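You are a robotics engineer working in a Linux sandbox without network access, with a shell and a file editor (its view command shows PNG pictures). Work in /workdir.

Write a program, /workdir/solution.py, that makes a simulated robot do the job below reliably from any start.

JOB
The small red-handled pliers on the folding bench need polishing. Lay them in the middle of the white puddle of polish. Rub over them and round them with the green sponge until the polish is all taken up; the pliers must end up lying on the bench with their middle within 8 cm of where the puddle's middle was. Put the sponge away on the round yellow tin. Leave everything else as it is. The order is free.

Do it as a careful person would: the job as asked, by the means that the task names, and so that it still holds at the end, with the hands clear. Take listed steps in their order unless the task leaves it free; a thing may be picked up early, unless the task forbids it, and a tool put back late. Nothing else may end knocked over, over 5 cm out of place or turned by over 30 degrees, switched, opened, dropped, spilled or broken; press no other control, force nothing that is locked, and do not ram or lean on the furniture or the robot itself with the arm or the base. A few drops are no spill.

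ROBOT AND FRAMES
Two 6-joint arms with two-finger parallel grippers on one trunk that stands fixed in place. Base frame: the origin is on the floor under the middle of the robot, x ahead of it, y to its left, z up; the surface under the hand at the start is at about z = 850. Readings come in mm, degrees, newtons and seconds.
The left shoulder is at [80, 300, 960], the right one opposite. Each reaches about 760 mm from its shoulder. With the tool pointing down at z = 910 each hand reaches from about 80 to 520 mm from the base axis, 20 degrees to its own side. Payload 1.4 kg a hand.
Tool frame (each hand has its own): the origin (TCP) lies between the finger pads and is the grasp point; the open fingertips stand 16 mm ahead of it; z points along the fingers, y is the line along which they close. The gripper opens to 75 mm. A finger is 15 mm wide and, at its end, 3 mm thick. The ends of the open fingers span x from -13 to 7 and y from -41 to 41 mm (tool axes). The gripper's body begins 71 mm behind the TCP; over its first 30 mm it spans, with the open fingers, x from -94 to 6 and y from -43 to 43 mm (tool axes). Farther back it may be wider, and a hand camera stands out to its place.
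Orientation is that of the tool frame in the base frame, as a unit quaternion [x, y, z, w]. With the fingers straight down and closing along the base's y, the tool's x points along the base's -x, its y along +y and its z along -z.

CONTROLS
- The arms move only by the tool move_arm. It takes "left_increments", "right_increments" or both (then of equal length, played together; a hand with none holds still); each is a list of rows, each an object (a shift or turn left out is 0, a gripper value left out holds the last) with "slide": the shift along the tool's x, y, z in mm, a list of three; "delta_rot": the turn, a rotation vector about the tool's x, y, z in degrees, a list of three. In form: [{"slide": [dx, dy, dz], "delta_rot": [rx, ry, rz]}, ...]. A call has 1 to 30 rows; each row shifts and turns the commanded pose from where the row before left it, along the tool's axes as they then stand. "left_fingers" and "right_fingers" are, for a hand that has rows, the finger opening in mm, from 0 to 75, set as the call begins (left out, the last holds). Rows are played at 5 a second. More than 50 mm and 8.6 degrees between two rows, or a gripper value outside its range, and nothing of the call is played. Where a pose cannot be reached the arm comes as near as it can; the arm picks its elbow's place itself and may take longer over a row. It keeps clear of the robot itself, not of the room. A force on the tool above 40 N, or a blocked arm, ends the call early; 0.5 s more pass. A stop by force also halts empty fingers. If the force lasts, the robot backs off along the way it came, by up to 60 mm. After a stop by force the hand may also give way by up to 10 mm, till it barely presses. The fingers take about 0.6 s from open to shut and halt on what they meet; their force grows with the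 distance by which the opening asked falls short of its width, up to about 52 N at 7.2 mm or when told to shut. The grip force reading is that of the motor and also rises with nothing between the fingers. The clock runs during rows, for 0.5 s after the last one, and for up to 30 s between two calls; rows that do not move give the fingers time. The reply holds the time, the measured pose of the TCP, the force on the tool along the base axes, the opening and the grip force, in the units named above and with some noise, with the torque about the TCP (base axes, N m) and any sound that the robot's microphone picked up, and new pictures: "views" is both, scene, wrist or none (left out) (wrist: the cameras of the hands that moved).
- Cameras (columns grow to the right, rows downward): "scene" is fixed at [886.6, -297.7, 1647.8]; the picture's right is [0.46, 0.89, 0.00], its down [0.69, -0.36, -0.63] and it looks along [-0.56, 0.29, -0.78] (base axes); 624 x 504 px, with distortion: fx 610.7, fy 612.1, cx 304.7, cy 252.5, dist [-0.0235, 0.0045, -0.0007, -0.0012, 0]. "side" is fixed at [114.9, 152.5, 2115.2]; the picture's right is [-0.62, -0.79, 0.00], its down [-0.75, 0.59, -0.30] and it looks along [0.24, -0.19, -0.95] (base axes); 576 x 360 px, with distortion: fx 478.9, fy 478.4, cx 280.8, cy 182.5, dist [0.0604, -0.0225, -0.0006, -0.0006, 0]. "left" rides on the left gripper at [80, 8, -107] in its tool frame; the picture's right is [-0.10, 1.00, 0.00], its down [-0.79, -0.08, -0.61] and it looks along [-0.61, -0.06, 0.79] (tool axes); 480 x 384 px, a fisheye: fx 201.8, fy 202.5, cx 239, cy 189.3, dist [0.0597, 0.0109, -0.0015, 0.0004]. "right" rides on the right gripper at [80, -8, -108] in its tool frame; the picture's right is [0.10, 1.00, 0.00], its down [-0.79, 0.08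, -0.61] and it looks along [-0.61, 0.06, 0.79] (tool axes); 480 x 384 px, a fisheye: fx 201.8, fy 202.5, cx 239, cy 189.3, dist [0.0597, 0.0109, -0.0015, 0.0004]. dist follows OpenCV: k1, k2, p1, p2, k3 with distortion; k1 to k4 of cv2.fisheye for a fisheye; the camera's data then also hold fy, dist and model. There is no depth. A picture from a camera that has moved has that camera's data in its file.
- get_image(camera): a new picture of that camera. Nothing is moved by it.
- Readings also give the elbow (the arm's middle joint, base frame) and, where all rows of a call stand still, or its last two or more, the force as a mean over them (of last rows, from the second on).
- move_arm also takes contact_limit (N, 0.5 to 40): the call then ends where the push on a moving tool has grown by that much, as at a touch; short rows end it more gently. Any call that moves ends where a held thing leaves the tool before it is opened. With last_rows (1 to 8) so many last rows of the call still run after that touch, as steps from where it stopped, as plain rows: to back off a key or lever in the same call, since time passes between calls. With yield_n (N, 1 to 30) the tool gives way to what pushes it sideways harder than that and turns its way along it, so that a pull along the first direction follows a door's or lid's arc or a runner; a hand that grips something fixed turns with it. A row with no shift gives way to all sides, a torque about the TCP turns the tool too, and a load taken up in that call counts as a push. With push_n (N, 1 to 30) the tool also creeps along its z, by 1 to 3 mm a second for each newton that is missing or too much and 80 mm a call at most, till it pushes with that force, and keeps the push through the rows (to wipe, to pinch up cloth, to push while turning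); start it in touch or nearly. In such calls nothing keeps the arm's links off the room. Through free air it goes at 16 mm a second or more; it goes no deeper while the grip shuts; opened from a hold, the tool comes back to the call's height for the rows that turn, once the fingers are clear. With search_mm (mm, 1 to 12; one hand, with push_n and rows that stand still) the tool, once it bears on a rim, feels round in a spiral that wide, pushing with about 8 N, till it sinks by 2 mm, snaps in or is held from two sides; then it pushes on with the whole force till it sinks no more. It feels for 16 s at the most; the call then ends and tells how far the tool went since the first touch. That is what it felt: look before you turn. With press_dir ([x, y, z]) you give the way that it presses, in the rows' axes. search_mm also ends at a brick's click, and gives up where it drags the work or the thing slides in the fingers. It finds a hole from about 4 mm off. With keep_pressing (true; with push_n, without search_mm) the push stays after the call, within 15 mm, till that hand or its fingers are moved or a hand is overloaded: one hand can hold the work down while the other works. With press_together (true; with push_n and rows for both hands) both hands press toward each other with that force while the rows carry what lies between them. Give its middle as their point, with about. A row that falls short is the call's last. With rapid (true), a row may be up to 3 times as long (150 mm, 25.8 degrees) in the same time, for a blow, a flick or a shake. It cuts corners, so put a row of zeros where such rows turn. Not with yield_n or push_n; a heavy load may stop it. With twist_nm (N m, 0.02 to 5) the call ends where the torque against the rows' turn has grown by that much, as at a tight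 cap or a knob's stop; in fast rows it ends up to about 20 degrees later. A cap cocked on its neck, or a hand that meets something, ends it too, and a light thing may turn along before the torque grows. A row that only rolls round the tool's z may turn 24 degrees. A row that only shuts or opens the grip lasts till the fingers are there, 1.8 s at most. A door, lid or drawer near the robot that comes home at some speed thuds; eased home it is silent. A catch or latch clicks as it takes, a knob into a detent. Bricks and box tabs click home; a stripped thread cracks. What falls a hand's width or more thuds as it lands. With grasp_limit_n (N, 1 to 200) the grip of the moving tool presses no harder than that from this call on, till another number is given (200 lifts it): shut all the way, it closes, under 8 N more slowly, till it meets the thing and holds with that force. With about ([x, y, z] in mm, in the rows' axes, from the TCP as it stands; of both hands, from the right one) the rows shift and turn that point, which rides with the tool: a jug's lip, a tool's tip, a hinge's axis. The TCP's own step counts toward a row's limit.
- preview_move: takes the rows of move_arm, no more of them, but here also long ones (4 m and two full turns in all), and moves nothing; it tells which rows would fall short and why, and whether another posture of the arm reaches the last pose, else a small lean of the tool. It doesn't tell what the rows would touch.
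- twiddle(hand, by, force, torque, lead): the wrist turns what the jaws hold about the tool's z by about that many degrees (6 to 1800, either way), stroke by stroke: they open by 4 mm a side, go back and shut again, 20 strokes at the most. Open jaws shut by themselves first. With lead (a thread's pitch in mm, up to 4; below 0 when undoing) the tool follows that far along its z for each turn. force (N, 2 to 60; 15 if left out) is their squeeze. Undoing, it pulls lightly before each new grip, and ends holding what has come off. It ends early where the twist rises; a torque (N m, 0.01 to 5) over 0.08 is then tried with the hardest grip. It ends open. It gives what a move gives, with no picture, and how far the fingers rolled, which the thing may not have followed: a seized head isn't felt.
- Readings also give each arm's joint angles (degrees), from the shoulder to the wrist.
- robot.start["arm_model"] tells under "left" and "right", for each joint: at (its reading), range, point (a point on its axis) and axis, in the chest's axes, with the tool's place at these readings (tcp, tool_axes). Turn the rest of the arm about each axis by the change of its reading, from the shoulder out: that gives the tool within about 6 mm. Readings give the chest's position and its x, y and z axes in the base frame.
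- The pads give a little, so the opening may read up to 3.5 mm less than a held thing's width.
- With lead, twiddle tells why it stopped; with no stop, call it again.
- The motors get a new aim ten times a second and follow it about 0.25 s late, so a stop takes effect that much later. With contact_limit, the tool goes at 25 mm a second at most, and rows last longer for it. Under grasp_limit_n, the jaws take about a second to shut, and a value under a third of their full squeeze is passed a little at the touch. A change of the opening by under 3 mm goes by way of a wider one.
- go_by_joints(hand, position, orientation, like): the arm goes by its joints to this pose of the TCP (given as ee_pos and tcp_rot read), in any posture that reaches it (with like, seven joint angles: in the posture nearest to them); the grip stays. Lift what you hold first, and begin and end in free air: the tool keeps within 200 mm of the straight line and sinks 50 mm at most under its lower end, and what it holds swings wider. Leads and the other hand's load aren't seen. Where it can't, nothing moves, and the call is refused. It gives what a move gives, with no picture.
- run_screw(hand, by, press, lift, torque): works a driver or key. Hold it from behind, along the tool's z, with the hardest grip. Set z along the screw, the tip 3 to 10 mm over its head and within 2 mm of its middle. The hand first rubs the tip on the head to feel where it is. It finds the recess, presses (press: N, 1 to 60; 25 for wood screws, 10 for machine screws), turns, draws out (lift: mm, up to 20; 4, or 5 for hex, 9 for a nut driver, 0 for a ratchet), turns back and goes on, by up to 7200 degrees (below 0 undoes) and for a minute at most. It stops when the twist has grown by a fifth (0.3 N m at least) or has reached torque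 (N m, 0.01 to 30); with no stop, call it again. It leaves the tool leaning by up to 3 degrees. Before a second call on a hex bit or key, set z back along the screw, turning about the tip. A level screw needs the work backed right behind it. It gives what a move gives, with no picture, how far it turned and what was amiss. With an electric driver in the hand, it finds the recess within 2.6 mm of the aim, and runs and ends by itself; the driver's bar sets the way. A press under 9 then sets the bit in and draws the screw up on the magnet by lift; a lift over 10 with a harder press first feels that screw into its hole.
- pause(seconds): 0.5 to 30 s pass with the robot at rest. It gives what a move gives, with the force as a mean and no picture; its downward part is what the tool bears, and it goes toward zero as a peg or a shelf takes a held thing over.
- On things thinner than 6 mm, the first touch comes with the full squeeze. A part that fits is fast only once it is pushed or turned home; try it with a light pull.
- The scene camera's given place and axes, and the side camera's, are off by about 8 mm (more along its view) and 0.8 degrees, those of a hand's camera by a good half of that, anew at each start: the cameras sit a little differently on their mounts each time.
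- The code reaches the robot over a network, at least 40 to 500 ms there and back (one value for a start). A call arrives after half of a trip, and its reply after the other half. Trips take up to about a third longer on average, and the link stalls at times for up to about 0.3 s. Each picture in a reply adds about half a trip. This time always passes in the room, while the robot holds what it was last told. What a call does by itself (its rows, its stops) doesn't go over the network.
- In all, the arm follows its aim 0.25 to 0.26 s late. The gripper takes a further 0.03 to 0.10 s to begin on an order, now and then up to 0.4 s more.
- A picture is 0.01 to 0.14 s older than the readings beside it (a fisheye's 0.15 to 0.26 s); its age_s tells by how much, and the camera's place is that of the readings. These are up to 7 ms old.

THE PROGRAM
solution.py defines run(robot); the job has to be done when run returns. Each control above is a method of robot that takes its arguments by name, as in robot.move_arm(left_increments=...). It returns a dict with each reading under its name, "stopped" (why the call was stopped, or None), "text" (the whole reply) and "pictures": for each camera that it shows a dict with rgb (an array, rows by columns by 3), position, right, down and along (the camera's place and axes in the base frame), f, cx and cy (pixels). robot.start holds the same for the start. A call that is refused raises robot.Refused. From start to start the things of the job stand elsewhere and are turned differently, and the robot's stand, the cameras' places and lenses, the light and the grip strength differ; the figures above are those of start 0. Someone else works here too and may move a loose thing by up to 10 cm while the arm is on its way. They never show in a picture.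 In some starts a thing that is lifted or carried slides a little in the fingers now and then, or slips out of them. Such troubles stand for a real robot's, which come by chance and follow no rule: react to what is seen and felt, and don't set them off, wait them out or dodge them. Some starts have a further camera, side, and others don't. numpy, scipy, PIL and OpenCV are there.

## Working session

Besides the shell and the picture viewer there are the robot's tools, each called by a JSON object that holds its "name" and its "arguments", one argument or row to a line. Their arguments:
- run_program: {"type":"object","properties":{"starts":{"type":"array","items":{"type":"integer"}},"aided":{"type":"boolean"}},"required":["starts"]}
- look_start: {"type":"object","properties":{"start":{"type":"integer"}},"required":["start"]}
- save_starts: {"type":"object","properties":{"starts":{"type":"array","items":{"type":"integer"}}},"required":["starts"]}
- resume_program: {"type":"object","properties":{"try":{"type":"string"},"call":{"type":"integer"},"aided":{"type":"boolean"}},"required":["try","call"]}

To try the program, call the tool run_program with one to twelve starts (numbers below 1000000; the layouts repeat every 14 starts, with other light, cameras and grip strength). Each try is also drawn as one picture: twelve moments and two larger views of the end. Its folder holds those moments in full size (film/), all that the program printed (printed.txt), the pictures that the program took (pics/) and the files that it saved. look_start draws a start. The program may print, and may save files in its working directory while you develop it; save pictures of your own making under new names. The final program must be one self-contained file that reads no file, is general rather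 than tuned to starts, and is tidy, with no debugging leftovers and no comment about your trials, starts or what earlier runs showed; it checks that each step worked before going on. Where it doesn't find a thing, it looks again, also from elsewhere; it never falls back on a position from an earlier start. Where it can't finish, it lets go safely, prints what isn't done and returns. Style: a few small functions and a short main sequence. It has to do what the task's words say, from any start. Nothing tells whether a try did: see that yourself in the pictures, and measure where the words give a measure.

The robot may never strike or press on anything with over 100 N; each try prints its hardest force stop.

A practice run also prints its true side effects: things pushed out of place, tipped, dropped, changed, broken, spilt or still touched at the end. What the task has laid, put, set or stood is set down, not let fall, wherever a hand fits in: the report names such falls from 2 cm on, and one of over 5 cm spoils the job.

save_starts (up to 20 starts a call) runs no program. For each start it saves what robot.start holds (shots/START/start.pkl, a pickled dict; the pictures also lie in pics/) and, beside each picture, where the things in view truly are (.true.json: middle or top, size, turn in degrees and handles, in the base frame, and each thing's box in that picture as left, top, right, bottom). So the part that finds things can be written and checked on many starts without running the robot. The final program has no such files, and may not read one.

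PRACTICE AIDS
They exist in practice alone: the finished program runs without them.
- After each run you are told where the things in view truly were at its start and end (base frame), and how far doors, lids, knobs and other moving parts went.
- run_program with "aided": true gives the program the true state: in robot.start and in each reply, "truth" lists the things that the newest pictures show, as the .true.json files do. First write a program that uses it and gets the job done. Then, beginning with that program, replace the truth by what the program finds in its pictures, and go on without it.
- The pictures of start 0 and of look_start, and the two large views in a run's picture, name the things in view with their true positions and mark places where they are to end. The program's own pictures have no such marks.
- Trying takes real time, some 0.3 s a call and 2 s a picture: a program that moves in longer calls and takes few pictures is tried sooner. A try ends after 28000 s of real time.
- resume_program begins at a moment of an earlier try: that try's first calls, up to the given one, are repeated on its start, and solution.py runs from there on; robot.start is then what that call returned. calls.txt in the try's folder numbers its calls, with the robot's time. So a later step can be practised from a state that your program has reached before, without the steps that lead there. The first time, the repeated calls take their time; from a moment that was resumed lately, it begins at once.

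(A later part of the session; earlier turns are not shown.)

View /workdir/my/a.png

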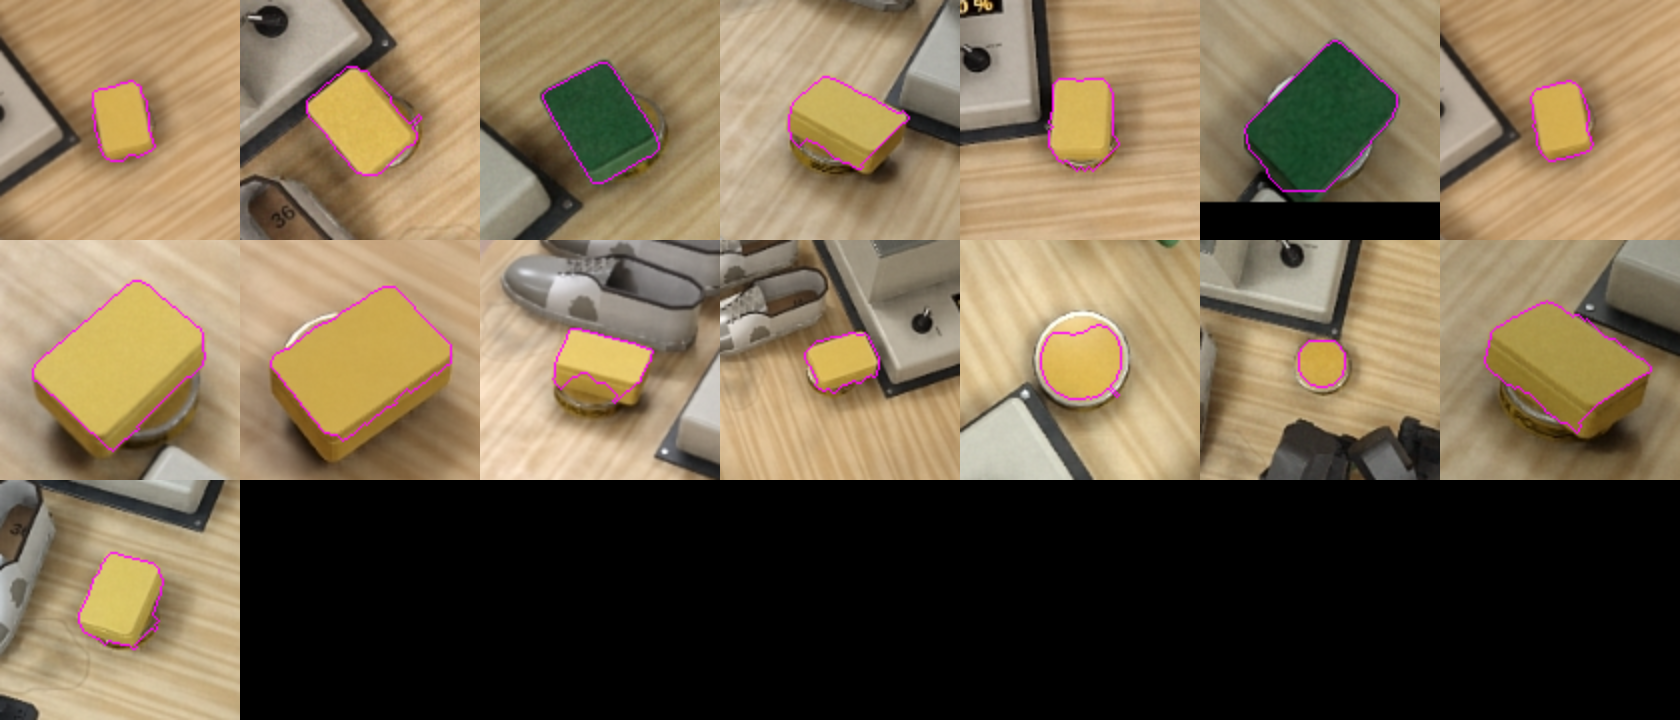

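```bash
cd /workdir/dev; cat src/a_head.py src/b_see.py
```

```text
"""Lay the pliers in the polish, rub it up with the sponge, put the sponge on the tin.

The fixed cameras tell where the things lie; each hand sets its readings right by what its
own camera shows of them. One hand works at a time. Units: mm, degrees, newtons.
"""
from itertools import product
from typing import NamedTuple

import cv2
import numpy as np
from scipy import ndimage as ndi
from scipy.optimize import least_squares, minimize
from scipy.spatial.transform import Rotation as Rot

BENCH = 850.0
SPONGE_SIZE = (96.0, 66.0, 32.0)
TIN_RADIUS, TIN_HEIGHT = 40.0, 18.0
PLIERS_HEIGHT = 16.0
FINGERTIPS = np.array([[7.0, -39.0, 14.5], [7.0, 39.0, 14.5]])  # open, in the tool frame
WOOD = np.array([210.0, 170.0, 120.0])  # pictures are balanced to give the bench this colour
CELL = 2.0  # side of a cell of the plan view
GRID = np.stack(np.meshgrid(np.arange(260, 820, CELL), np.arange(-500, 500, CELL), indexing="ij"), -1)
UP = np.array([0.0, 0.0, 1.0])
STILL = {"slide": [0, 0, 0]}


class Failed(Exception):
    """A step did not work."""


# ---------------------------------------------------------------- geometry

def at(point, z):
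    return np.array([point[0], point[1], z])


def heading(yaw):
    return np.array([np.cos(np.radians(yaw)), np.sin(np.radians(yaw)), 0.0])


def bearing(vector):
    return np.degrees(np.arctan2(vector[1], vector[0]))


def wrap(angle, period=360.0):
    return (angle + period / 2) % period - period / 2


def apart(a, b):
    return np.linalg.norm(np.asarray(a)[..., :2] - np.asarray(b)[..., :2], axis=-1)


def attitude(yaw, pitch, lean):
    """Tool axes: from straight down, the fingers pitch forward toward yaw and lean to its left."""
    return Rot.from_euler("ZXY", [yaw, lean, 180 - pitch], degrees=True).as_matrix()


def raised(pose, by):
    return pose + [0, 0, by, 0, 0, 0]


class Grip(NamedTuple):
    """How a hand takes a thing: the TCP behind and above its middle, and the hand's angles to it."""
    back: float
    above: float
    turn: float
    pitch: float
    lean: float = 0.0

    def pose(self, middle, yaw):
        """The hand's pose (x, y, z, yaw, pitch, lean) when the thing lies so."""
        return np.r_[middle - self.back * heading(yaw) + self.above * UP, yaw + self.turn, self.pitch, self.lean]


# ---------------------------------------------------------------- seeing

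def project(pic, points):
    """Pixels at which points of the base frame show in a picture."""
    d, k = points - pic["position"], pic["dist"]
    x, y, z = d @ pic["right"], d @ pic["down"], d @ pic["along"]
    if pic["model"] == "fisheye":
        r = np.hypot(x, y) + 1e-9
        t = np.arctan2(r, z)
        s = t * np.polyval([*k[3::-1], 1], t * t) / r
        u, v = x * s, y * s
    else:
        x, y = x / np.maximum(z, 1), y / np.maximum(z, 1)
        r2 = np.minimum(x * x + y * y, 1.5)
        s = np.polyval([k[4], k[1], k[0], 1], r2)
        u = x * s + 2 * k[2] * x * y + k[3] * (r2 + 2 * x * x)
        v = y * s + 2 * k[3] * x * y + k[2] * (r2 + 2 * y * y)
    return np.stack([pic["f"] * u + pic["cx"], pic["fy"] * v + pic["cy"]], -1)


def rays(pic, pixels):
    """Directions in the base frame along which pixels look."""
    lens = np.array([[pic["f"], 0, pic["cx"]], [0, pic["fy"], pic["cy"]], [0, 0, 1]])
    undo = cv2.fisheye.undistortPoints if pic["model"] == "fisheye" else cv2.undistortPoints
    n = undo(np.array(pixels, float).reshape(-1, 1, 2), lens, np.array(pic["dist"], float))[:, 0]
    d = n[:, :1] * pic["right"] + n[:, 1:] * pic["down"] + pic["along"]
    return d / np.linalg.norm(d, axis=1, keepdims=True)


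def sample(plane, points):
    """Values of a plan-view array at points of the bench."""
    cells = (np.asarray(points)[..., :2] - GRID[0, 0]) / CELL
    return ndi.map_coordinates(plane, np.moveaxis(np.atleast_2d(cells), -1, 0), output=float, order=1, mode="nearest")


def blobs(mask, least):
    """The connected parts of a mask that have at least so many cells."""
    labels, _ = ndi.label(mask)
    return [labels == i for i, n in enumerate(np.bincount(labels.ravel())) if i and n >= least]


def grown(mask, by):
    return ndi.distance_transform_edt(~mask) * CELL <= by if mask.any() else mask


def is_green(rgb):
    r, g, b = np.moveaxis(rgb, -1, 0)
    return (g > 1.06 * r + 3) & (g > 1.15 * b + 3)


def is_yellow(rgb):
    r, g, b = np.moveaxis(rgb, -1, 0)
    return (b < 0.58 * g) & (g > 0.75 * r) & (g < r)


def is_amber(rgb):
    r, g, b = np.moveaxis(rgb, -1, 0)
    return (b < 0.5 * g) & (g > 0.62 * r) & (g < 0.9 * r) & (r > 80)


class PlanView:
    """A picture redrawn from above at a height over the bench, and sorted by colour."""

    def __init__(self, pic, height=0.0):
        points = np.dstack([GRID, np.full(GRID.shape[:2], BENCH + height)])
        uv = project(pic, points).astype(np.float32)
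        self.seen = ((uv > 1) & (uv < np.array(pic["rgb"].shape[1::-1]) - 2)).all(-1)
        self.seen = ndi.binary_erosion(self.seen, iterations=5)
        if pic["model"] == "fisheye":
            self.seen &= apart(uv, [pic["cx"], pic["cy"]]) < 1.18 * pic["f"]
            self.seen &= apart(GRID, pic["position"]) < 4 * (pic["position"][2] - BENCH)
        rgb = cv2.remap(pic["rgb"], uv, None, cv2.INTER_LINEAR, borderMode=cv2.BORDER_REPLICATE)
        rgb = cv2.GaussianBlur(rgb.astype(np.float32), (0, 0), 0.6) + 1
        warm = self.seen & (rgb[..., 0] > 1.15 * rgb[..., 2]) & (rgb[..., 1] > np.maximum(1.1 * rgb[..., 2], 60))
        self.gain = WOOD / np.median(rgb[warm], axis=0) if warm.sum() > 200 else np.ones(3)
        rgb = rgb * self.gain
        r, g, b = np.moveaxis(rgb, -1, 0)
        self.light = np.log(g / WOOD[1])
        self.pale = np.log(b / r * WOOD[0] / WOOD[2])  # 0 on wood, above on white, below on yellow
        self.red = self.seen & (r > 1.8 * g) & (r > 50) & (g < 1.7 * b)
        self.green = self.seen & is_green(rgb)
        self.wood = self.seen & (abs(self.pale + 0.15) < 0.45) & (self.light > -1) & (abs(r / g - 1.3) < 0.25)

    def above_bench(self, plane):
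        """A plane of the view less what the bare bench round each cell has."""
        coarse = np.where(self.wood, plane, np.nan)[::4, ::4]
        if np.isnan(coarse).all():
            return plane
        nearest = ndi.distance_transform_edt(np.isnan(coarse), return_distances=False, return_indices=True)
        return plane - cv2.resize(ndi.median_filter(coarse[tuple(nearest)], 15), plane.shape[::-1])


def find_room(pics, own):
    """Plan view of how far it is to the nearest thing on the bench, leaving out those at the job's own places."""
    wood = np.any([PlanView(pic).wood for pic in pics], axis=0)
    edge = GRID[np.argmax(wood[:, 150:350].mean(1) > 0.6), 0, 0]
    clear = np.any([wood, GRID[..., 0] < edge + 25, *(apart(GRID, place) < 80 for place in own)], axis=0)
    return ndi.distance_transform_edt(~ndi.binary_opening(~clear, iterations=5)) * CELL


def find_puddle(pic):
    """Middle of the solid, sharp-edged white patch that has bare bench all round."""
    view = PlanView(pic)
    pale, light = view.above_bench(view.pale), view.above_bench(view.light)
    best, middle = 0.1, None
    for level in (0.12, 0.18, 0.26, 0.36):
        white = ndi.binary_opening(view.seen & (pale > level) & (light > -0.35), iterations=3)
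        for blob in blobs(white, 900 / CELL ** 2):
            if blob.sum() > 6000 / CELL ** 2 or ndi.distance_transform_edt(blob).max() * CELL < 15:
                continue
            ring = grown(blob, 10) & ~grown(blob, 4)
            score = np.percentile(pale[blob], 30) - np.percentile(pale[ring], 70) - 0.5 * light[blob].std()
            if score > best and view.wood[ring].mean() > 0.8 and np.percentile(light[ring], 20) > -0.3:
                best, middle = score, at(GRID[blob].mean(0), BENCH)
    return middle


def find_polish(pic, area, metal):
    """Points of the bench that show polish: pale patches wholly within an area, away from the pliers' metal."""
    view = PlanView(pic)
    grey = view.seen & (np.minimum(view.pale, view.above_bench(view.pale)) > 0.16)
    grey &= ~grown(view.green, 6) & ~ndi.binary_closing(view.red, iterations=2)
    if pic["model"] != "fisheye":  # a hand's camera may show the metal off its place, so there it must be cut out whole
        grey &= ~metal
    grey = ndi.binary_opening(grey)
    grey &= ~ndi.binary_propagation(grey & (metal | ~area), mask=grey)
    return GRID[ndi.binary_opening(grey & (view.above_bench(view.light) > -0.4))]


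def find_tin(pic):
    """Middle of the lid: an even yellow disc of the tin's size inside a metal rim."""
    view = PlanView(pic, TIN_HEIGHT)
    cells = np.moveaxis(np.indices(GRID.shape[:2])[::-1], 0, -1).astype(np.float32)

    def ring(plane, radius):
        shifts = [np.float32(radius / CELL * heading(a)[:2]) for a in range(0, 360, 15)]
        return np.array([cv2.remap(np.float32(plane), cells + s, None, cv2.INTER_LINEAR) for s in shifts])

    rim, lid = TIN_RADIUS - 1.5, TIN_RADIUS - 9
    pale, light = ring(view.pale, lid), ring(view.light, lid)
    step = ring(view.pale, rim) - pale + 0.5 * abs(ring(view.light, rim) - light)
    step *= ring(view.seen & ~view.red & ~view.green, lid) * (pale < 0.2) * (light > -0.7)
    score = np.percentile(step, 30, axis=0) * (view.pale < 0.2) * (view.light > -0.7)
    score -= np.median(abs(pale - view.pale), axis=0)
    peak = GRID[np.unravel_index(score.argmax(), score.shape)]
    if score.max() < 0.14:
        return None
    return at(GRID[(score > 0.8 * score.max()) & (apart(GRID, peak) < 12)].mean(0), BENCH + TIN_HEIGHT)


def pliers_shape(spread):
    """Points on the handles, just off them, and on the head; x runs from the middle to the jaws."""
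    x = np.linspace(-80, 12, 13)
    line = x + 1j * np.interp(x, [-86, -50, -20, 0, 15], [20.5, 21, 19, 16.5, 14.5])
    ends, out = line[[0, -1] * 4], np.array([-1, 1] * 4)
    on = np.r_[line + 3j, line - 3j, ends + 2 * out]
    off = np.r_[line + 11j, line[:-3] - 11j, ends + 10 * out]
    on, off = (45 + (p - 45) * np.exp(-0.5j * np.radians(spread)) for p in (on, off))
    head = np.arange(38, 80, 8) + 5j
    return [np.r_[p, p.conj()] for p in (on, off, head)]


def pliers_parts(middle, yaw, spread):
    """Points of the bench under the handles, and under the bare metal, of pliers that lie so."""
    parts = pliers_shape(spread)[0], np.arange(20, 85, 8)
    return [middle[:2] + np.c_[p.real, p.imag] @ [heading(yaw)[:2], heading(yaw + 90)[:2]] for p in parts]


def guess_pliers(red, expected):
    """Groups of rough guesses at middle, yaw and spread: round the expected ones, or else for each red patch."""
    if expected:
        (x, y, _), yaw, spread = expected
        steps = range(-40, 41, 8)
        return [[(x + dx, y + dy, yaw + turn, spread) for dx, dy in product(steps, steps)] for turn in (-5, 5)]
    patches = (GRID[blob & red] for blob in blobs(grown(ndi.binary_opening(red), 20), 1000))
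    return [[(*(cells.mean(0) + 33 * heading(yaw)[:2]), yaw, spread)
             for yaw, spread in product(range(half, half + 180, 10), (0, 20, 40))]
            for cells in patches if len(cells) * CELL ** 2 > 1000 for half in (0, 180)]


def find_pliers(pic, expected=None):
    """Middle of the pliers, the way their jaws point, and how far the handles are spread."""
    height = PLIERS_HEIGHT / 2
    view = PlanView(pic, height)
    metal = view.seen & ~view.red & ((view.pale > 0.25) | (view.light < -0.6))
    # How red or metallic each cell is; where the camera sees nothing, a little less than the pliers would give.
    planes = [ndi.gaussian_filter(np.where(view.seen, mask, unseen), 1.5)
              for mask, unseen in ((view.red, 0.65), (view.red, 0.15), (metal, 0.55))]
    foot, camera_height = complex(*pic["position"][:2]), pic["position"][2] - BENCH - height
    leeway, worst = (60, -0.65) if pic["model"] == "fisheye" else (2, -0.75)

    def misfit(x):
        """For a middle, yaw and spread, and the height and slope that a misread camera pose lends them."""
        middle, shares = complex(*x[:2]), []
        for plane, part in zip(planes, pliers_shape(abs(x[3]))):
            reach = middle + part * np.exp(1j * np.radians(x[2])) - foot
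            rise = x[4] + np.radians(x[5]) * (abs(reach) - abs(middle - foot))
            shown = foot + reach * camera_height / (camera_height - rise)
            shares.append(sample(plane, np.c_[shown.real, shown.imag]).mean())
        return np.dot(shares, (-1, 1, -0.3)) + (0.4 * x[4] / leeway) ** 2 + (x[5] / leeway) ** 2

    def refined(x, step):
        options = {"initial_simplex": np.vstack([x, x + step * np.eye(6)]), "xatol": 0.1, "fatol": 1e-3}
        return minimize(misfit, x, method="Nelder-Mead", options=options).x

    guesses = (min(np.pad(group, ((0, 0), (0, 2))), key=misfit) for group in guess_pliers(view.red, expected))
    best = min((refined(refined(guess, 6), 4) for guess in guesses), key=misfit, default=None)
    if best is None or misfit(best) > worst or not sample(view.seen, best)[0]:
        return None
    return at(best, BENCH + height + best[4]), wrap(best[2]), abs(best[3])


def sponge_shape():
    """Points round the rounded corners of the sponge, about its middle."""
    half = np.array(SPONGE_SIZE) / 2
    corner = [at(half - 6, 0) + (6 - inset) * heading(a) + (half[2] - 2 + inset) * UP
              for a in (0, 30, 60, 90) for inset in (0, 2)]
    return np.vstack([np.array(corner) * signs for signs in product((-1, 1), repeat=3)])


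def fit_solid(pic, outline, shape, height):
    """Fit a convex shape with its middle at about a height to the rays of an outline: middle, yaw, two tilts."""
    axis = outline.mean(0) / np.linalg.norm(outline.mean(0))
    across = np.cross(axis, pic["down"]) / np.linalg.norm(np.cross(axis, pic["down"]))
    ways = np.array([heading(a)[:2] @ [across, np.cross(axis, across)] for a in range(0, 360, 5)])

    def extent(d):
        return pic["f"] * (d @ ways.T / (d @ axis)[:, None]).max(0)

    def misfit(x):
        points = Rot.from_euler("zxy", x[3:], degrees=True).apply(shape) + x[:3]
        return np.r_[(extent(points - pic["position"]) - seen) / 2, (x[2] - height) / leeway, x[4:] / leeway]

    seen, leeway = extent(outline) + 0.9, 4.5 if pic["model"] == "fisheye" else 0.5
    middle = pic["position"] + axis * (height - pic["position"][2]) / min(axis[2], -0.05)
    return min((least_squares(misfit, [*middle, yaw, 0, 0], loss="soft_l1", max_nfev=25)
                for yaw in (0, 60, 120)), key=lambda fit: fit.cost)


def find_solid(pic, colours, shape, height):
    """Middle, yaw and tilt of the patch of one of the colours whose outline fits a shape best."""
    rgb = cv2.GaussianBlur(pic["rgb"].astype(np.float32), (0, 0), 0.7) * PlanView(pic).gain
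    best, found = 2.0 if pic["model"] == "fisheye" else 4.5, None
    masks = (ndi.binary_closing(ndi.binary_opening(has_colour(rgb)), iterations=5) for has_colour in colours)
    for blob in (blob for mask in masks for blob in sorted(blobs(mask, 150), key=np.sum)[-3:]):
        outline = max(cv2.findContours(np.uint8(blob), cv2.RETR_EXTERNAL, cv2.CHAIN_APPROX_NONE)[0], key=len)
        fit = fit_solid(pic, rays(pic, outline), shape, BENCH + height)
        error = 2 * np.sqrt(np.mean(fit.fun ** 2)) * np.linalg.norm(fit.x[:3] - pic["position"]) / pic["f"]
        if error < best and (fit.x[:2] > GRID[0, 0]).all() and (fit.x[:2] < GRID[-1, -1]).all():
            best, found = error, (fit.x[:3], fit.x[3], Rot.from_euler("xy", fit.x[4:], degrees=True).as_matrix())
    return found


def find_sponge(pic, rest=0.0):
    """Middle, yaw and tilt of the sponge lying at a height over the bench. After use it can look yellow."""
    return find_solid(pic, (is_green, is_yellow), sponge_shape(), rest + SPONGE_SIZE[2] / 2)


def find_tin_closely(pic):
    """Middle of the lid, from the outline of the whole tin as a hand's camera sees it."""
    shape = [at(TIN_RADIUS * heading(a), z) for a in range(0, 360, 10) for z in (-TIN_HEIGHT, -1)]
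    found = find_solid(pic, (is_amber,), shape, TIN_HEIGHT)
    return None if found is None else found[0]
```

```bash
cd /workdir/dev; cat src/c_hand.py; cat mk.sh; ls . src; cat ed.py; cat lg.sh
```

```text
def find_fingertips(brightness, expected):
    """Pixels of the two dark fingertips near where they are expected."""
    tips = []
    for u, v in expected.round().astype(int):
        patch = cv2.resize(np.float32(brightness[v - 25:v + 35, u - 25:u + 25]), None, fx=4, fy=4)
        dark, light = np.percentile(patch, [4, 70])
        finger = max(blobs(patch <= 0.6 * dark + 0.4 * light, 1), key=lambda blob: blob[-1].sum())
        rows, columns = np.nonzero(finger)
        tips.append([u - 25.4 + columns[rows < rows.min() + 12].mean() / 4, v - 25.4 + rows.min() / 4])
    return np.array(tips)


# ---------------------------------------------------------------- moving

class Arm:
    """Joint angles for a pose of the tool. A pose is x, y, z, yaw, pitch, lean."""

    def __init__(self, start, side):
        model, chest = start["arm_model"][side], np.array(start["chest axes"])
        points = np.array(model["point"]) @ chest + start["chest position"]
        axes, tool = np.array(model["axis"]) @ chest, (np.array(model["tool_axes"]) @ chest).T
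        tcp = np.array(model["tcp"]) @ chest + start["chest position"]
        wrist = points[6] + axes[6] * ((points[5] - points[6]) @ axes[6])
        self.base = at(points[0], points[1, 2])
        self.wrist = tool.T @ (wrist - tcp)
        self.links = np.linalg.norm(np.diff([self.base, *points[[1, 3, 4]], wrist], axis=0), axis=1)
        self.senses = np.round([axes[0, 2], 1, 0, 1, 1, axes[5, 0], axes[6, 2]])
        self.limits = np.array(model["range"]).T - model["at"] + self.angles(tcp, tool)
        self.limits[:, 2] = -180, 180  # this joint is not built in
        self.limits[0, 3] = 18  # the elbow stays a little bent

    def angles(self, tcp, tool):
        offset, upper, fore, hand = self.links
        wrist = tcp + tool @ self.wrist - self.base
        out, side, along = heading(bearing(wrist)), heading(bearing(wrist) + 90), tool[:, 2]
        dip = np.arctan2(along @ out, along[2]) % (2 * np.pi)
        r, h = wrist @ out - offset - hand * np.sin(dip), wrist[2] - hand * np.cos(dip)
        elbow = np.arccos(np.clip((r * r + h * h - upper ** 2 - fore ** 2) / (2 * upper * fore), -1, 1))
        shoulder = np.arctan2(r, h) - np.arctan2(fore * np.sin(elbow), upper + fore * np.cos(elbow))
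        elbow -= max(0.0, np.hypot(r, h) - upper - fore) / 100  # below zero: out of reach by so much
        roll = bearing(np.cross(side, along) @ tool)
        pitches = np.degrees([shoulder, 0, elbow, dip - shoulder - elbow, np.arcsin(along @ side)])
        return self.senses * [bearing(wrist), *pitches, roll]

    def ease(self, pose):
        """Degrees left to the nearest joint limit; below zero the pose cannot be reached."""
        angles = self.angles(np.array(pose[:3]), attitude(*pose[3:]))
        return min((angles - self.limits[0]).min(), (self.limits[1] - angles).min())

    def outward(self, point):
        return bearing(np.array(point[:2]) - self.base[:2])

    def within_reach(self, pose):
        """The pose, drawn in toward the shoulder as far as it takes to reach it."""
        back = np.r_[heading(self.outward(pose)), 0, 0, 0]
        return next((p for p in pose - np.outer(np.r_[0:30:1, 30:120:3], back) if self.ease(p) >= 0), pose)


class Hand(Arm):
    """One arm with its gripper and camera. aim is the pose commanded, tcp the place reached."""

    def __init__(self, robot, side):
        super().__init__(robot.start, side)
        self.robot, self.side, self.other = robot, side, None
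        self.error = np.zeros(3)  # how much farther along the hand is than it reads
        self.read(robot.start)
        self.trim = np.eye(3)  # makes up for how the hand droops and twists unread
        self.set_aim(self.tcp, self.tool)
        self.holds = self.grip = None
        self.brightest = robot.start["pictures"][side]["rgb"].max(-1)
        self.camera_offset = np.zeros(3)

    def read(self, reply):
        self.tcp = self.error + reply[self.side + "_ee_pos"]
        self.tool = Rot.from_quat(reply[self.side + "_tcp_rot"]).as_matrix()
        self.width = reply[self.side + "_gripper_width"]
        self.squeeze = reply[self.side + "_grip_force"]

    def correct(self, by):
        """Take the hand to be so much farther along than was thought."""
        self.error, self.base, self.tcp = self.error + by, self.base + by, self.tcp + by
        self.aim = self.aim + [*by, 0, 0, 0]

    def level(self, tilt):
        """Take the hand to be tilted so that something level looks tilted by so much."""
        commanded = attitude(*self.aim[3:]) @ self.trim
        self.trim = self.trim @ self.tool.T @ tilt @ self.tool
        self.set_aim(self.aim[:3], commanded)

    def set_aim(self, tcp, tool):
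        yaw, lean, pitch = Rot.from_matrix(tool @ self.trim.T).as_euler("ZXY", degrees=True)
        self.aim = np.r_[tcp, yaw, wrap(180 - pitch), lean]

    def rows_to(self, pose, speed):
        """Rows for a straight way to a pose. They are short where the elbow is nearly straight, or it would sway."""
        start, end = (np.r_[p[:3], self.outward(p) + wrap(p[3] - self.outward(p)), p[4:]] for p in (self.aim, pose))
        way = np.array([start, *map(self.within_reach, np.linspace(start, end, 30)[1:])])
        bend = np.log([max(self.angles(p[:3], attitude(*p[3:]))[3], 10) for p in way])
        shifts, turns = np.linalg.norm(np.diff(way, axis=0).reshape(-1, 2, 3), axis=2).T
        count = np.r_[0, np.max([shifts * 5 / speed, turns / 6, abs(np.diff(bend)) / 0.08], axis=0).cumsum()]
        rows = []
        for row in np.linspace(0, count[-1], int(count[-1]) + 2)[1:]:
            place, tool = self.aim[:3], attitude(*self.aim[3:]) @ self.trim
            self.aim = np.array([np.interp(row, count, values) for values in way.T])
            turn = Rot.from_matrix(tool.T @ attitude(*self.aim[3:]) @ self.trim).as_rotvec(degrees=True)
            rows.append({"slide": ((self.aim[:3] - place) @ tool).tolist(), "delta_rot": turn.tolist()})
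        return rows

    def play(self, rows, **options):
        """Play rows, and tell why if they end early: both hands then aim at where they are."""
        for i in range(0, len(rows), 30):
            reply = self.robot.move_arm(**{self.side + "_increments": rows[i:i + 30]}, **options)
            self.read(reply)
            if reply["stopped"] or "short by" in reply["text"]:
                for hand in (self, self.other):
                    hand.read(reply)
                    hand.set_aim(hand.tcp, hand.tool)
                return reply["stopped"] or "out of reach"
        return None

    def move(self, *poses, speed=150):
        """Go through the poses; fail if the way is blocked or the held thing is lost."""
        for _ in range(20):
            stopped = self.play([row for pose in poses for row in self.rows_to(pose, speed)] + [STILL])
            if self.holds and not self.feels():
                lost, self.holds = self.holds, None
                raise Failed(f"the {lost} slipped out of the {self.side} hand")
            if not stopped:
                return
            if stopped == "out of reach" and self.limits[0, 3] < 28:
                self.limits[0, 3] += 5
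            elif "left the tool" not in stopped:
                break
        raise Failed(f"the {self.side} hand was {stopped}")

    def settle(self, pose, within=2.0, speed=150):
        """Go to a pose and make up for what the soft joints fall short of it."""
        pose = self.within_reach(pose)
        self.move(pose, speed=speed)
        for _ in range(3):
            if np.linalg.norm(self.aim[:3] - self.tcp) > 35:
                raise Failed(f"the {self.side} hand is held back")
            if np.linalg.norm((pose[:3] - self.tcp) * [1, 1, 0.5]) > within:
                self.shift(0.8 * (pose[:3] - self.tcp))

    def shift(self, by, speed=50):
        self.move(self.aim + [*by, 0, 0, 0], speed=speed)

    def rise(self, z, *then):
        """Go straight up to at least a height, and on through further poses."""
        up = [np.r_[self.tcp[:2], z, self.aim[3:]]] if self.aim[2] < z else []
        self.move(*up, *then, speed=150 if then else 80)

    def touch_down(self, point, press):
        """Come down where the TCP should stop, till something holds it up and it trails its aim by press more."""
        if self.tcp[2] > point[2] + 16:
            self.shift(point + 12 * UP - self.tcp)
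        trail = np.clip(self.tcp[2] - self.aim[2], 3, 12)
        for again in range(6):
            missing = trail + press - (self.tcp[2] - self.aim[2])
            if again and missing < 0.4 * press:
                return
            self.shift(at(point - self.tcp, min(point[2] - self.tcp[2], 0) - max(missing, 5)))

    def fingers(self, width):
        for _ in range(3):
            if not self.play([STILL] * 4, grasp_limit_n=40, **{self.side + "_fingers": width}):
                break

    def feels(self):
        return self.width > 12 and self.squeeze > 5

    def look(self):
        """A picture from the hand's camera, whose place is corrected by where it shows the fingertips."""
        reply = self.robot.move_arm(**{self.side + "_increments": [STILL]}, views="wrist")
        self.read(reply)
        pic = reply["pictures"][self.side]
        pic = dict(pic, position=pic["position"] + self.error - self.tcp)

        def tips_at(offset):
            return project(pic, (FINGERTIPS - offset) @ self.tool.T)

        if self.width > 73.5:
            self.brightest = np.maximum(self.brightest, pic["rgb"].max(-1))
            tips = find_fingertips(self.brightest, tips_at(0))
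            fit = least_squares(lambda offset: (tips_at(offset) - tips).ravel(), np.zeros(3))
            if abs(fit.fun).max() < 1.5 and np.linalg.norm(fit.x) < 20:
                self.camera_offset = fit.x
        droop = self.tool @ self.trim.T @ self.tool.T
        position = self.tcp + droop @ (pic["position"] + self.tool @ self.camera_offset)
        return dict(pic, position=position, **{axis: droop @ pic[axis] for axis in ("right", "down", "along")})

#!/bin/bash
cd /workdir/dev; if [ "$1" = final ]; then cat src/*.py > ../solution.py; else cat src/*.py logger.py $1 > ../solution.py; fi; python3 -m py_compile ../solution.py
.:
base.py
ed.py
ends.py
exp1.py
exp2.py
exp3.py
exp4.py
lg.sh
lib.py
lib2.py
logger.py
mk.sh
ov.py
pics.py
rounds.py
sheet.py
src
src_v1
src_v2
src_v3
t_err.py
t_fp.py
t_geo.py
t_h.py
t_lvl.py
t_one.py
t_plan.py
t_pol.py
t_pol2.py
t_reach.py
t_reach2.py
t_see.py
t_sp.py
t_sp2.py
t_td.py
t_wait.py
t_wr.py
tr.py
vis.py
x_over.py
x_probe.py

src:
a_head.py
b_see.py
c_hand.py
d_job.py
def sub(f, *pairs):
    f='/workdir/dev/src/'+f; s=open(f).read()
    for a,b in zip(pairs[::2],pairs[1::2]):
        assert s.count(a)==1,(s.count(a),a)
        s=s.replace(a,b)
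    open(f,'w').write(s)
#!/bin/bash
# lg.sh RUN START grep-v-pattern width
grep -v "${3:-move \|settle \|park}" /workdir/runs/$(printf %03d $1)_start$2/log.txt | python3 -c "
import sys,re
for l in sys.stdin:
    l=re.sub(r'^(\d+)/\d+/\d+',r'\1',l.rstrip())
    l=re.sub(r'-?\d+\.\d*',lambda m:str(int(round(float(m[0])))),l)
    l=re.sub(' +',' ',l).replace('[ ','[').replace(' ]',']').replace(' -> None |','').replace(', ',' ').replace(' w 75 sq 0','')
    if ' correct ' in l: l=l.split(' aim')[0]
    print(l[:${4:-170}])
" 2>/dev/null
```

```bash
cd /workdir/dev; cat src/d_job.py
```

```text
# ---------------------------------------------------------------- the job

TRAVEL = BENCH + 115  # an empty hand passes over everything near at this height
CARRY = 50  # the sponge passes over the pliers and the tin with its underside this high
BESIDE = SPONGE_SIZE[1] / 2 + 20  # its middle comes down this far from the side of the pliers
STEADYING = Grip(66, 7, 0, 45), Grip(-50, 7, 180, 45)  # at the ends of the handles, or at the head


def strokes(along, lanes):
    """A path that goes once to and fro about a place along the way, in each lane across it."""
    return [(along + end, lane) for lane in lanes for end in (30, -30)]


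class Job:
    """The holder is the hand on the side of the pliers, the rubber the one on the side of the sponge."""

    def __init__(self, robot):
        self.robot = robot
        self.rubber, self.holder = Hand(robot, "left"), Hand(robot, "right")
        self.rubber.other, self.holder.other = self.holder, self.rubber
        self.cameras = {name: np.zeros(3) for name in ("scene", "side") if name in robot.start["pictures"]}
        self.polish_covered = True

    # ------------------------------------------------------------ looking

    def picture(self, camera):
        pic = self.robot.get_image(camera=camera)["pictures"][camera]
        return dict(pic, position=pic["position"] + self.cameras[camera])

    def park(self, hand):
        pose = np.r_[at(hand.base, TRAVEL + 20) + [220, 0, 0], 0, 10, 0]
        if not np.allclose(hand.aim, pose):
            hand.rise(TRAVEL, pose)

    def hover(self, hand, pose, within):
        """Bring an empty hand to a pose, passing over the things on the way."""
        if apart(hand.aim, pose) > 70 or abs(wrap(hand.aim[3] - pose[3])) > 30:
            hand.rise(TRAVEL, raised(pose, max(0, TRAVEL - pose[2])))
        hand.settle(pose, within, speed=100)

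    def locate(self, find, name):
        """Find a thing with the fixed cameras or else, from above the bench, with a free hand's."""
        for camera in self.cameras:
            if (found := find(self.picture(camera))) is not None:
                return found
        for hand in (h for h in (self.holder, self.rubber) if not h.holds):
            inward = -np.sign(hand.base[1])
            for turn, out in ((20, 400), (40, 470), (0, 470), (20, 520)):
                place = at(hand.base, TRAVEL + 20) + out * heading(inward * turn)
                hand.rise(TRAVEL, np.r_[place, inward * turn, 25, 0])
                if (found := find(hand.look())) is not None:
                    break
            self.park(hand)
            if found is not None:
                return found
        raise Failed(f"the {name} cannot be seen")

    def agree(self, hand, seen, middle, find, name):
        """Set a hand's readings right by where it sees a located thing, unless that has been moved since."""
        if apart(seen, middle) > 28:
            self.park(hand)
            if apart(self.locate(find, name)[0], middle) > 12:
                raise Failed(f"someone has moved the {name}")
        hand.correct(middle - seen)

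    def survey(self):
        """Find the things and share out the hands."""
        self.park(self.holder)
        self.park(self.rubber)
        pics = [self.picture(camera) for camera in self.cameras]
        for find in (find_puddle, find_tin) if "side" in self.cameras else ():
            first, second = map(find, pics)
            if first is not None and second is not None and apart(first, second) < 80:
                self.cameras["side"] += first - second
                break
        self.puddle, self.tin = self.locate(find_puddle, "puddle"), self.locate(find_tin, "tin")
        pliers, sponge = self.locate(find_pliers, "pliers")[0], self.locate(find_sponge, "sponge")[0]
        if (pliers[1] - sponge[1]) * self.holder.base[1] < 0:
            self.holder, self.rubber = self.rubber, self.holder
        self.room = find_room(pics, (sponge, self.puddle))
        self.choose_way()

    def choose_way(self):
        """The way for the pliers to lie and the sponge to go, so that each hand reaches well past the puddle."""
        def axes(way):
            return np.array([heading(way), heading(way + 90 * np.sign(self.rubber.base[1]))])

        def ease(way):
            return min(self.holder.ease(Grip(25, 15, 0, 40).pose(self.puddle + 40 * axes(way)[1], way)),
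                       self.rubber.ease(Grip(6, 24, 0, 45).pose(self.puddle - 55 * axes(way)[1], way)))

        self.way = max(np.linspace(self.rubber.outward(self.puddle), self.holder.outward(self.puddle), 20), key=ease)
        self.axes = axes(self.way)
        self.crosswise = self.rubber.outward(self.puddle) + 80 * np.sign(self.rubber.base[1])

    def places(self, points):
        """Points of the bench as places by the puddle: along the way, and across it toward the rubber's side."""
        return (points[..., :2] - self.puddle[:2]) @ self.axes[:, :2].T

    def flanks(self, pliers):
        """The place of the pliers' middle, and the lanes for the sponge on their far and near sides."""
        across = self.places(np.vstack(pliers_parts(*pliers)))[:, 1]
        return self.places(pliers[0]), across.min() - BESIDE, across.max() + BESIDE

    # ------------------------------------------------------------ the pliers

    def plan_pliers(self, middle, yaw, spread, goal, line):
        """The hand, the grip and the yaw with which the pliers are best taken and laid along a line at a goal."""
        def cost(plan):
            hand, grip, way = plan
            laid = grip.pose(at(goal, middle[2] + 20), way)
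            ease = min(hand.ease(grip.pose(middle, yaw)), hand.ease(laid))
            return (25 * (hand is self.rubber) + 2 * abs(grip.lean) + 0.3 * abs(grip.pitch - 20) - 0.3 * grip.back
                    - min(ease, 25) - 10 * min(ease, 0))

        backs = np.clip(35 - 2 * spread, -15, (25, 10))  # spread handles are taken nearer the hinge
        grips = [Grip(back, 7, *angles) for back in backs
                 for angles in product((0, 180), (0, 10, 20, 30, 40, 45), (0, 4, -4, 8, -8))]
        hands = [hand for hand in (self.holder, self.rubber) if not hand.holds]
        return min(product(hands, grips, (line, line + 180)), key=cost)

    def take_pliers(self, hand, grip, middle, yaw, spread):
        for height in (70, 42, 42, 42):
            self.hover(hand, raised(grip.pose(middle, yaw), height), 8)
            found = find_pliers(hand.look(), (middle, yaw, spread))
            if found is None or abs(wrap(found[1] - yaw)) > 30:
                raise Failed("the pliers are not where they were seen")
            self.agree(hand, found[0], middle, find_pliers, "pliers")
            yaw = found[1]
            if height < 50 and apart(found[0], middle) < 12:
                break
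        pose = grip.pose(middle, yaw)
        self.hover(hand, raised(pose, 27), 3)
        hand.touch_down(pose[:3], press=10)
        hand.fingers(0)
        if not (14 if grip.back < -30 else 25) < hand.width < 62:
            raise Failed("the fingers did not close on the whole width of the pliers")
        hand.holds, hand.grip = "pliers", grip._replace(above=hand.tcp[2] - middle[2])

    def let_go(self, hand):
        hand.holds = None
        hand.fingers(75)
        hand.rise(hand.tcp[2] + 65)

    def lay_pliers(self, line, across=0, within=15, askew=20):
        """Lay the pliers along a line, so far across from the puddle's middle, unless they lie so; tell how they lie."""
        goal = self.puddle + across * self.axes[1]
        for again in range(4):
            middle, yaw, spread = self.locate(find_pliers, "pliers")
            if apart(middle, goal) < within + 3 * again and max(abs(wrap(yaw - line, 180)), 4 * spread) <= askew:
                return middle, yaw, spread
            hand, grip, way = self.plan_pliers(middle, yaw, spread, goal, line)
            self.take_pliers(hand, grip, middle, yaw, spread)
            pose = hand.within_reach(hand.grip.pose(at(goal, middle[2]), way))
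            hand.rise(pose[2] + 45)
            hand.settle(raised(pose, 36), 15, speed=120)
            hand.touch_down(pose[:3], press=7)
            self.let_go(hand)
            self.park(hand)
        raise Failed("the pliers do not stay in the puddle")

    def lay_in_puddle(self):
        self.lay_pliers(self.crosswise)

    def centre_pliers(self):
        self.lay_pliers(self.way, within=52, askew=90)

    # ------------------------------------------------------------ the sponge

    def find_sponge(self, pic):
        """The sponge, on the bench or on the tin."""
        found = find_sponge(pic, TIN_HEIGHT)
        return found if found is not None and apart(found[0], self.tin) < TIN_RADIUS + 5 else find_sponge(pic)

    def plan_sponge(self, middle, yaw):
        """A grip, and which way round, with which the sponge stays flat at the puddle and on the tin."""
        hand, beyond = self.rubber, self.puddle - 55 * self.axes[1]

        def cost(plan):
            grip, way = plan
            poses = (raised(grip.pose(middle, way), 30), grip.pose(at(beyond, middle[2]), self.way),
                     grip.pose(at(self.tin, middle[2] + TIN_HEIGHT), hand.outward(self.tin)))
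            eases = np.array([hand.ease(pose) for pose in poses])
            camera_room = sample(self.room, poses[0][:3] - 135 * heading(way))[0]
            return (0.4 * grip.pitch + 0.3 * grip.back - 0.3 * min(camera_room, 40)
                    - np.minimum(eases, (12, 28, 25)).sum() - 10 * min(eases[0] - 3, 0))

        grips = [Grip(back, 8, 0, pitch) for back, pitch in product((6, 14, 20), (35, 40, 45, 49))]
        return min(product(grips, (yaw, yaw + 180)), key=cost)

    def take_sponge(self):
        """Take the sponge, unless it is held. Lying flat, it also shows how the hand droops."""
        hand = self.rubber
        if hand.holds:
            return
        middle, yaw, _ = self.locate(self.find_sponge, "sponge")
        grip, yaw = self.plan_sponge(middle, yaw)
        for height in (75, 35, 33, 33, 33):
            self.hover(hand, raised(grip.pose(middle, yaw), height), height / 10)
            if (found := self.find_sponge(hand.look())) is None:
                raise Failed("the sponge is not where it was seen")
            hand.level(found[2])
            self.agree(hand, found[0], middle, self.find_sponge, "sponge")
            yaw += wrap(found[1] - yaw, 180)
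            if height < 50 and apart(grip.pose(middle, yaw), hand.tcp) < 5 and abs(wrap(yaw - hand.aim[3])) < 3:
                break
        pose = grip.pose(middle, yaw)
        self.hover(hand, raised(pose, 27), 3)
        for height in (20, 10, 0):
            hand.shift(pose[:3] + height * UP - hand.tcp)
        hand.fingers(28)
        if not hand.feels():
            raise Failed("the fingers did not close on the sponge")
        hand.holds, hand.grip = "sponge", grip._replace(above=hand.tcp[2] - middle[2])
        self.draw_sponge_back()

    def sponge_over(self, place, height, turn=0.0):
        """The rubber's pose with the sponge's underside at a height over a place by the puddle."""
        middle = self.puddle + place @ self.axes + (height + SPONGE_SIZE[2] / 2) * UP
        return self.rubber.grip.pose(middle, self.way + turn)

    def draw_sponge_back(self):
        """Hold the sponge low over the bench, out of the way of the cameras and of the other hand."""
        aside = self.puddle + [-60, 200 * np.sign(self.rubber.base[1]), 0]
        pose = self.sponge_over(self.places(aside), CARRY)
        self.rubber.rise(pose[2], pose)

    def rub(self, path, height=0.0, press=13, turn=0.0):
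        """Press the sponge down at the first place of a path, draw it along the path and lift it."""
        hand = self.rubber
        poses = np.array([self.sponge_over(place, height, turn) for place in path])
        hand.move(self.sponge_over(path[0], CARRY, turn))
        hand.touch_down(hand.within_reach(poses[0])[:3], press)
        poses[:, 2] = hand.aim[2]
        hand.move(*poses[1:], self.sponge_over(path[-1], CARRY, turn), speed=60)

    def rub_over(self):
        """The holder steadies one end of the pliers while the sponge rubs the other, then turns them along the way."""
        hand = self.holder
        self.take_sponge()
        middle, yaw, spread = self.lay_pliers(self.crosswise, within=30)
        grip = STEADYING[int(abs(wrap(yaw - self.crosswise)) > 90)]
        self.take_pliers(hand, grip, middle, yaw, spread)
        stroke = self.places(grip.pose(middle, yaw)[:3] + np.outer((112, 178), heading(yaw + grip.turn)))
        for _ in range(5):
            self.rub(stroke, PLIERS_HEIGHT, press=6, turn=self.rubber.outward(self.puddle) - self.way)
        self.draw_sponge_back()
        hand.move(hand.grip.pose(at(self.puddle, middle[2]), self.way + grip.turn), speed=40)
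        self.let_go(hand)
        self.park(hand)

    def rub_round(self):
        """Rub along the far side of the pliers, in circles on their middle, and close along their near side."""
        self.take_sponge()
        middle, far, _ = self.flanks(self.lay_pliers(self.way, within=30, askew=25))
        self.rub([(0, far), *strokes(-5, [far + 12] * 2), (0, far)])
        self.rub([middle, *(middle + 16 * heading(a)[:2] for a in range(0, 720, 60)), middle], PLIERS_HEIGHT, press=6)
        self.draw_sponge_back()
        middle, _, near = self.flanks(self.locate(find_pliers, "pliers"))
        abreast = np.clip(middle[0], -30, 30)
        self.rub([(abreast, max(near, 45)), (abreast, -15), *strokes(-5, (-7, 3, 15, 3))])

    def polish_left(self, spot):
        """Look closely at a spot and from afar at all round it: the places where polish shows, and the pliers."""
        self.rubber.move(self.sponge_over(spot + (45, 0), CARRY))
        close = self.rubber.look()
        self.draw_sponge_back()
        pliers = self.locate(find_pliers, "pliers")
        area = (abs(self.places(GRID) - (0, -20)) < (100, 90)).all(-1)
        metal = np.any([apart(GRID, point) < 28 for point in pliers_parts(*pliers)[1]], axis=0)
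        pics = (close, *map(self.picture, self.cameras))
        return self.places(np.vstack([find_polish(pic, area, metal) for pic in pics])), pliers

    def wipe_up(self):
        """Rub beside the pliers till no polish has shown twice running. They are lifted off what they cover."""
        self.take_sponge()
        spot, clean = np.array([0, -20]), 0
        for _ in range(8):
            left, pliers = self.polish_left(spot)
            middle, far, near = self.flanks(pliers)
            clean = 0 if len(left) or self.polish_covered else clean + 1
            if clean == 2:
                return
            if len(left):
                spot = left[apart(left, left[abs(left[:, 1] - middle[1]).argmax()]) < 50].mean(0)
            elif self.polish_covered:
                spot = middle + (0, 12)
            if far + 25 < spot[1] < near - 25:
                self.polish_covered = True
                middle, far, near = self.flanks(self.lay_pliers(self.way, spot[1] - np.copysign(76, spot[1])))
                self.polish_covered = False
            lanes = spot[1] + np.array([0, 12, -12, 0])
            lanes = np.maximum(lanes, near - 10) if spot[1] > middle[1] else np.minimum(lanes, far + 10)
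            self.rub([(spot[0], lanes[0]), *strokes(spot[0], lanes)])
        raise Failed("polish is left")

    def put_sponge_away(self):
        hand = self.rubber
        self.take_sponge()
        tin = self.tin = self.locate(find_tin, "tin")
        for _ in range(3):
            pose = hand.grip.pose(at(tin, BENCH + CARRY + SPONGE_SIZE[2] / 2), hand.outward(tin))
            hand.move(pose - np.r_[90 * heading(pose[3] + 90 * np.sign(hand.base[1])), 0, 0, 0])
            seen = find_tin_closely(hand.look())
            if seen is None:
                break
            tin, off = seen, apart(seen, tin)
            if off < 28:
                break
            self.draw_sponge_back()
            self.tin = self.locate(find_tin, "tin")
        pose = hand.within_reach(hand.grip.pose(tin + SPONGE_SIZE[2] / 2 * UP, hand.outward(tin)))
        hand.settle(raised(pose, 24), 5)
        hand.touch_down(pose[:3], press=4)
        self.let_go(hand)
        self.check_sponge(find_sponge(hand.look(), TIN_HEIGHT))

    def check_sponge(self, closely):
        """The sponge has to lie level, and over the middle of the tin wherever that is now."""
        self.park(self.rubber)
        uncovered = (find_tin(self.picture(camera)) for camera in self.cameras)
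        self.tin = next((tin for tin in uncovered if tin is not None and apart(tin, self.tin) < 150), self.tin)
        tipped = closely is not None and closely[2][2, 2] < np.cos(np.radians(10))
        if tipped or apart(self.locate(self.find_sponge, "sponge")[0], self.tin) > 24:
            raise Failed("the sponge does not lie on the middle of the tin")

    # ------------------------------------------------------------ trouble

    def retire(self, hand):
        """Set down what the hand holds where it is, let go and park."""
        if hand.holds:
            half = (SPONGE_SIZE[2] if hand.holds == "sponge" else PLIERS_HEIGHT) / 2
            hand.touch_down(at(hand.tcp, BENCH + half + hand.grip.above), press=6)
        if hand.width < 73:
            self.let_go(hand)
        self.park(hand)

    def stand_back(self):
        """Clear the place of work: the sponge stays in the hand, anything else is let go."""
        for hand in (self.rubber, self.holder):
            if hand.holds == "sponge":
                self.draw_sponge_back()
            else:
                self.retire(hand)

    def attempt(self, step, *arguments, tries=7):
        """Carry out a step, beginning it anew with the place cleared whenever it goes wrong."""
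        for again in range(tries):
            try:
                if again:
                    self.stand_back()
                step(*arguments)
                return True
            except (Failed, self.robot.Refused) as trouble:
                print(f"Trouble: {trouble}.")
        return False


def run(robot):
    job = Job(robot)
    if not job.attempt(job.survey, tries=2):
        print("Not done: nothing was moved, since the things were not found.")
        return
    for step, what in ((job.lay_in_puddle, "laying the pliers in the puddle"),
                       (job.rub_over, "rubbing over the pliers"),
                       (job.rub_round, "rubbing round the pliers"),
                       (job.wipe_up, "taking up all the polish"),
                       (job.put_sponge_away, "putting the sponge on the tin"),
                       (job.centre_pliers, "leaving the pliers where the puddle was")):
        if not job.attempt(step):
            print(f"Not done: {what}.")
    for hand in (job.rubber, job.holder):
        job.attempt(job.retire, hand)
```

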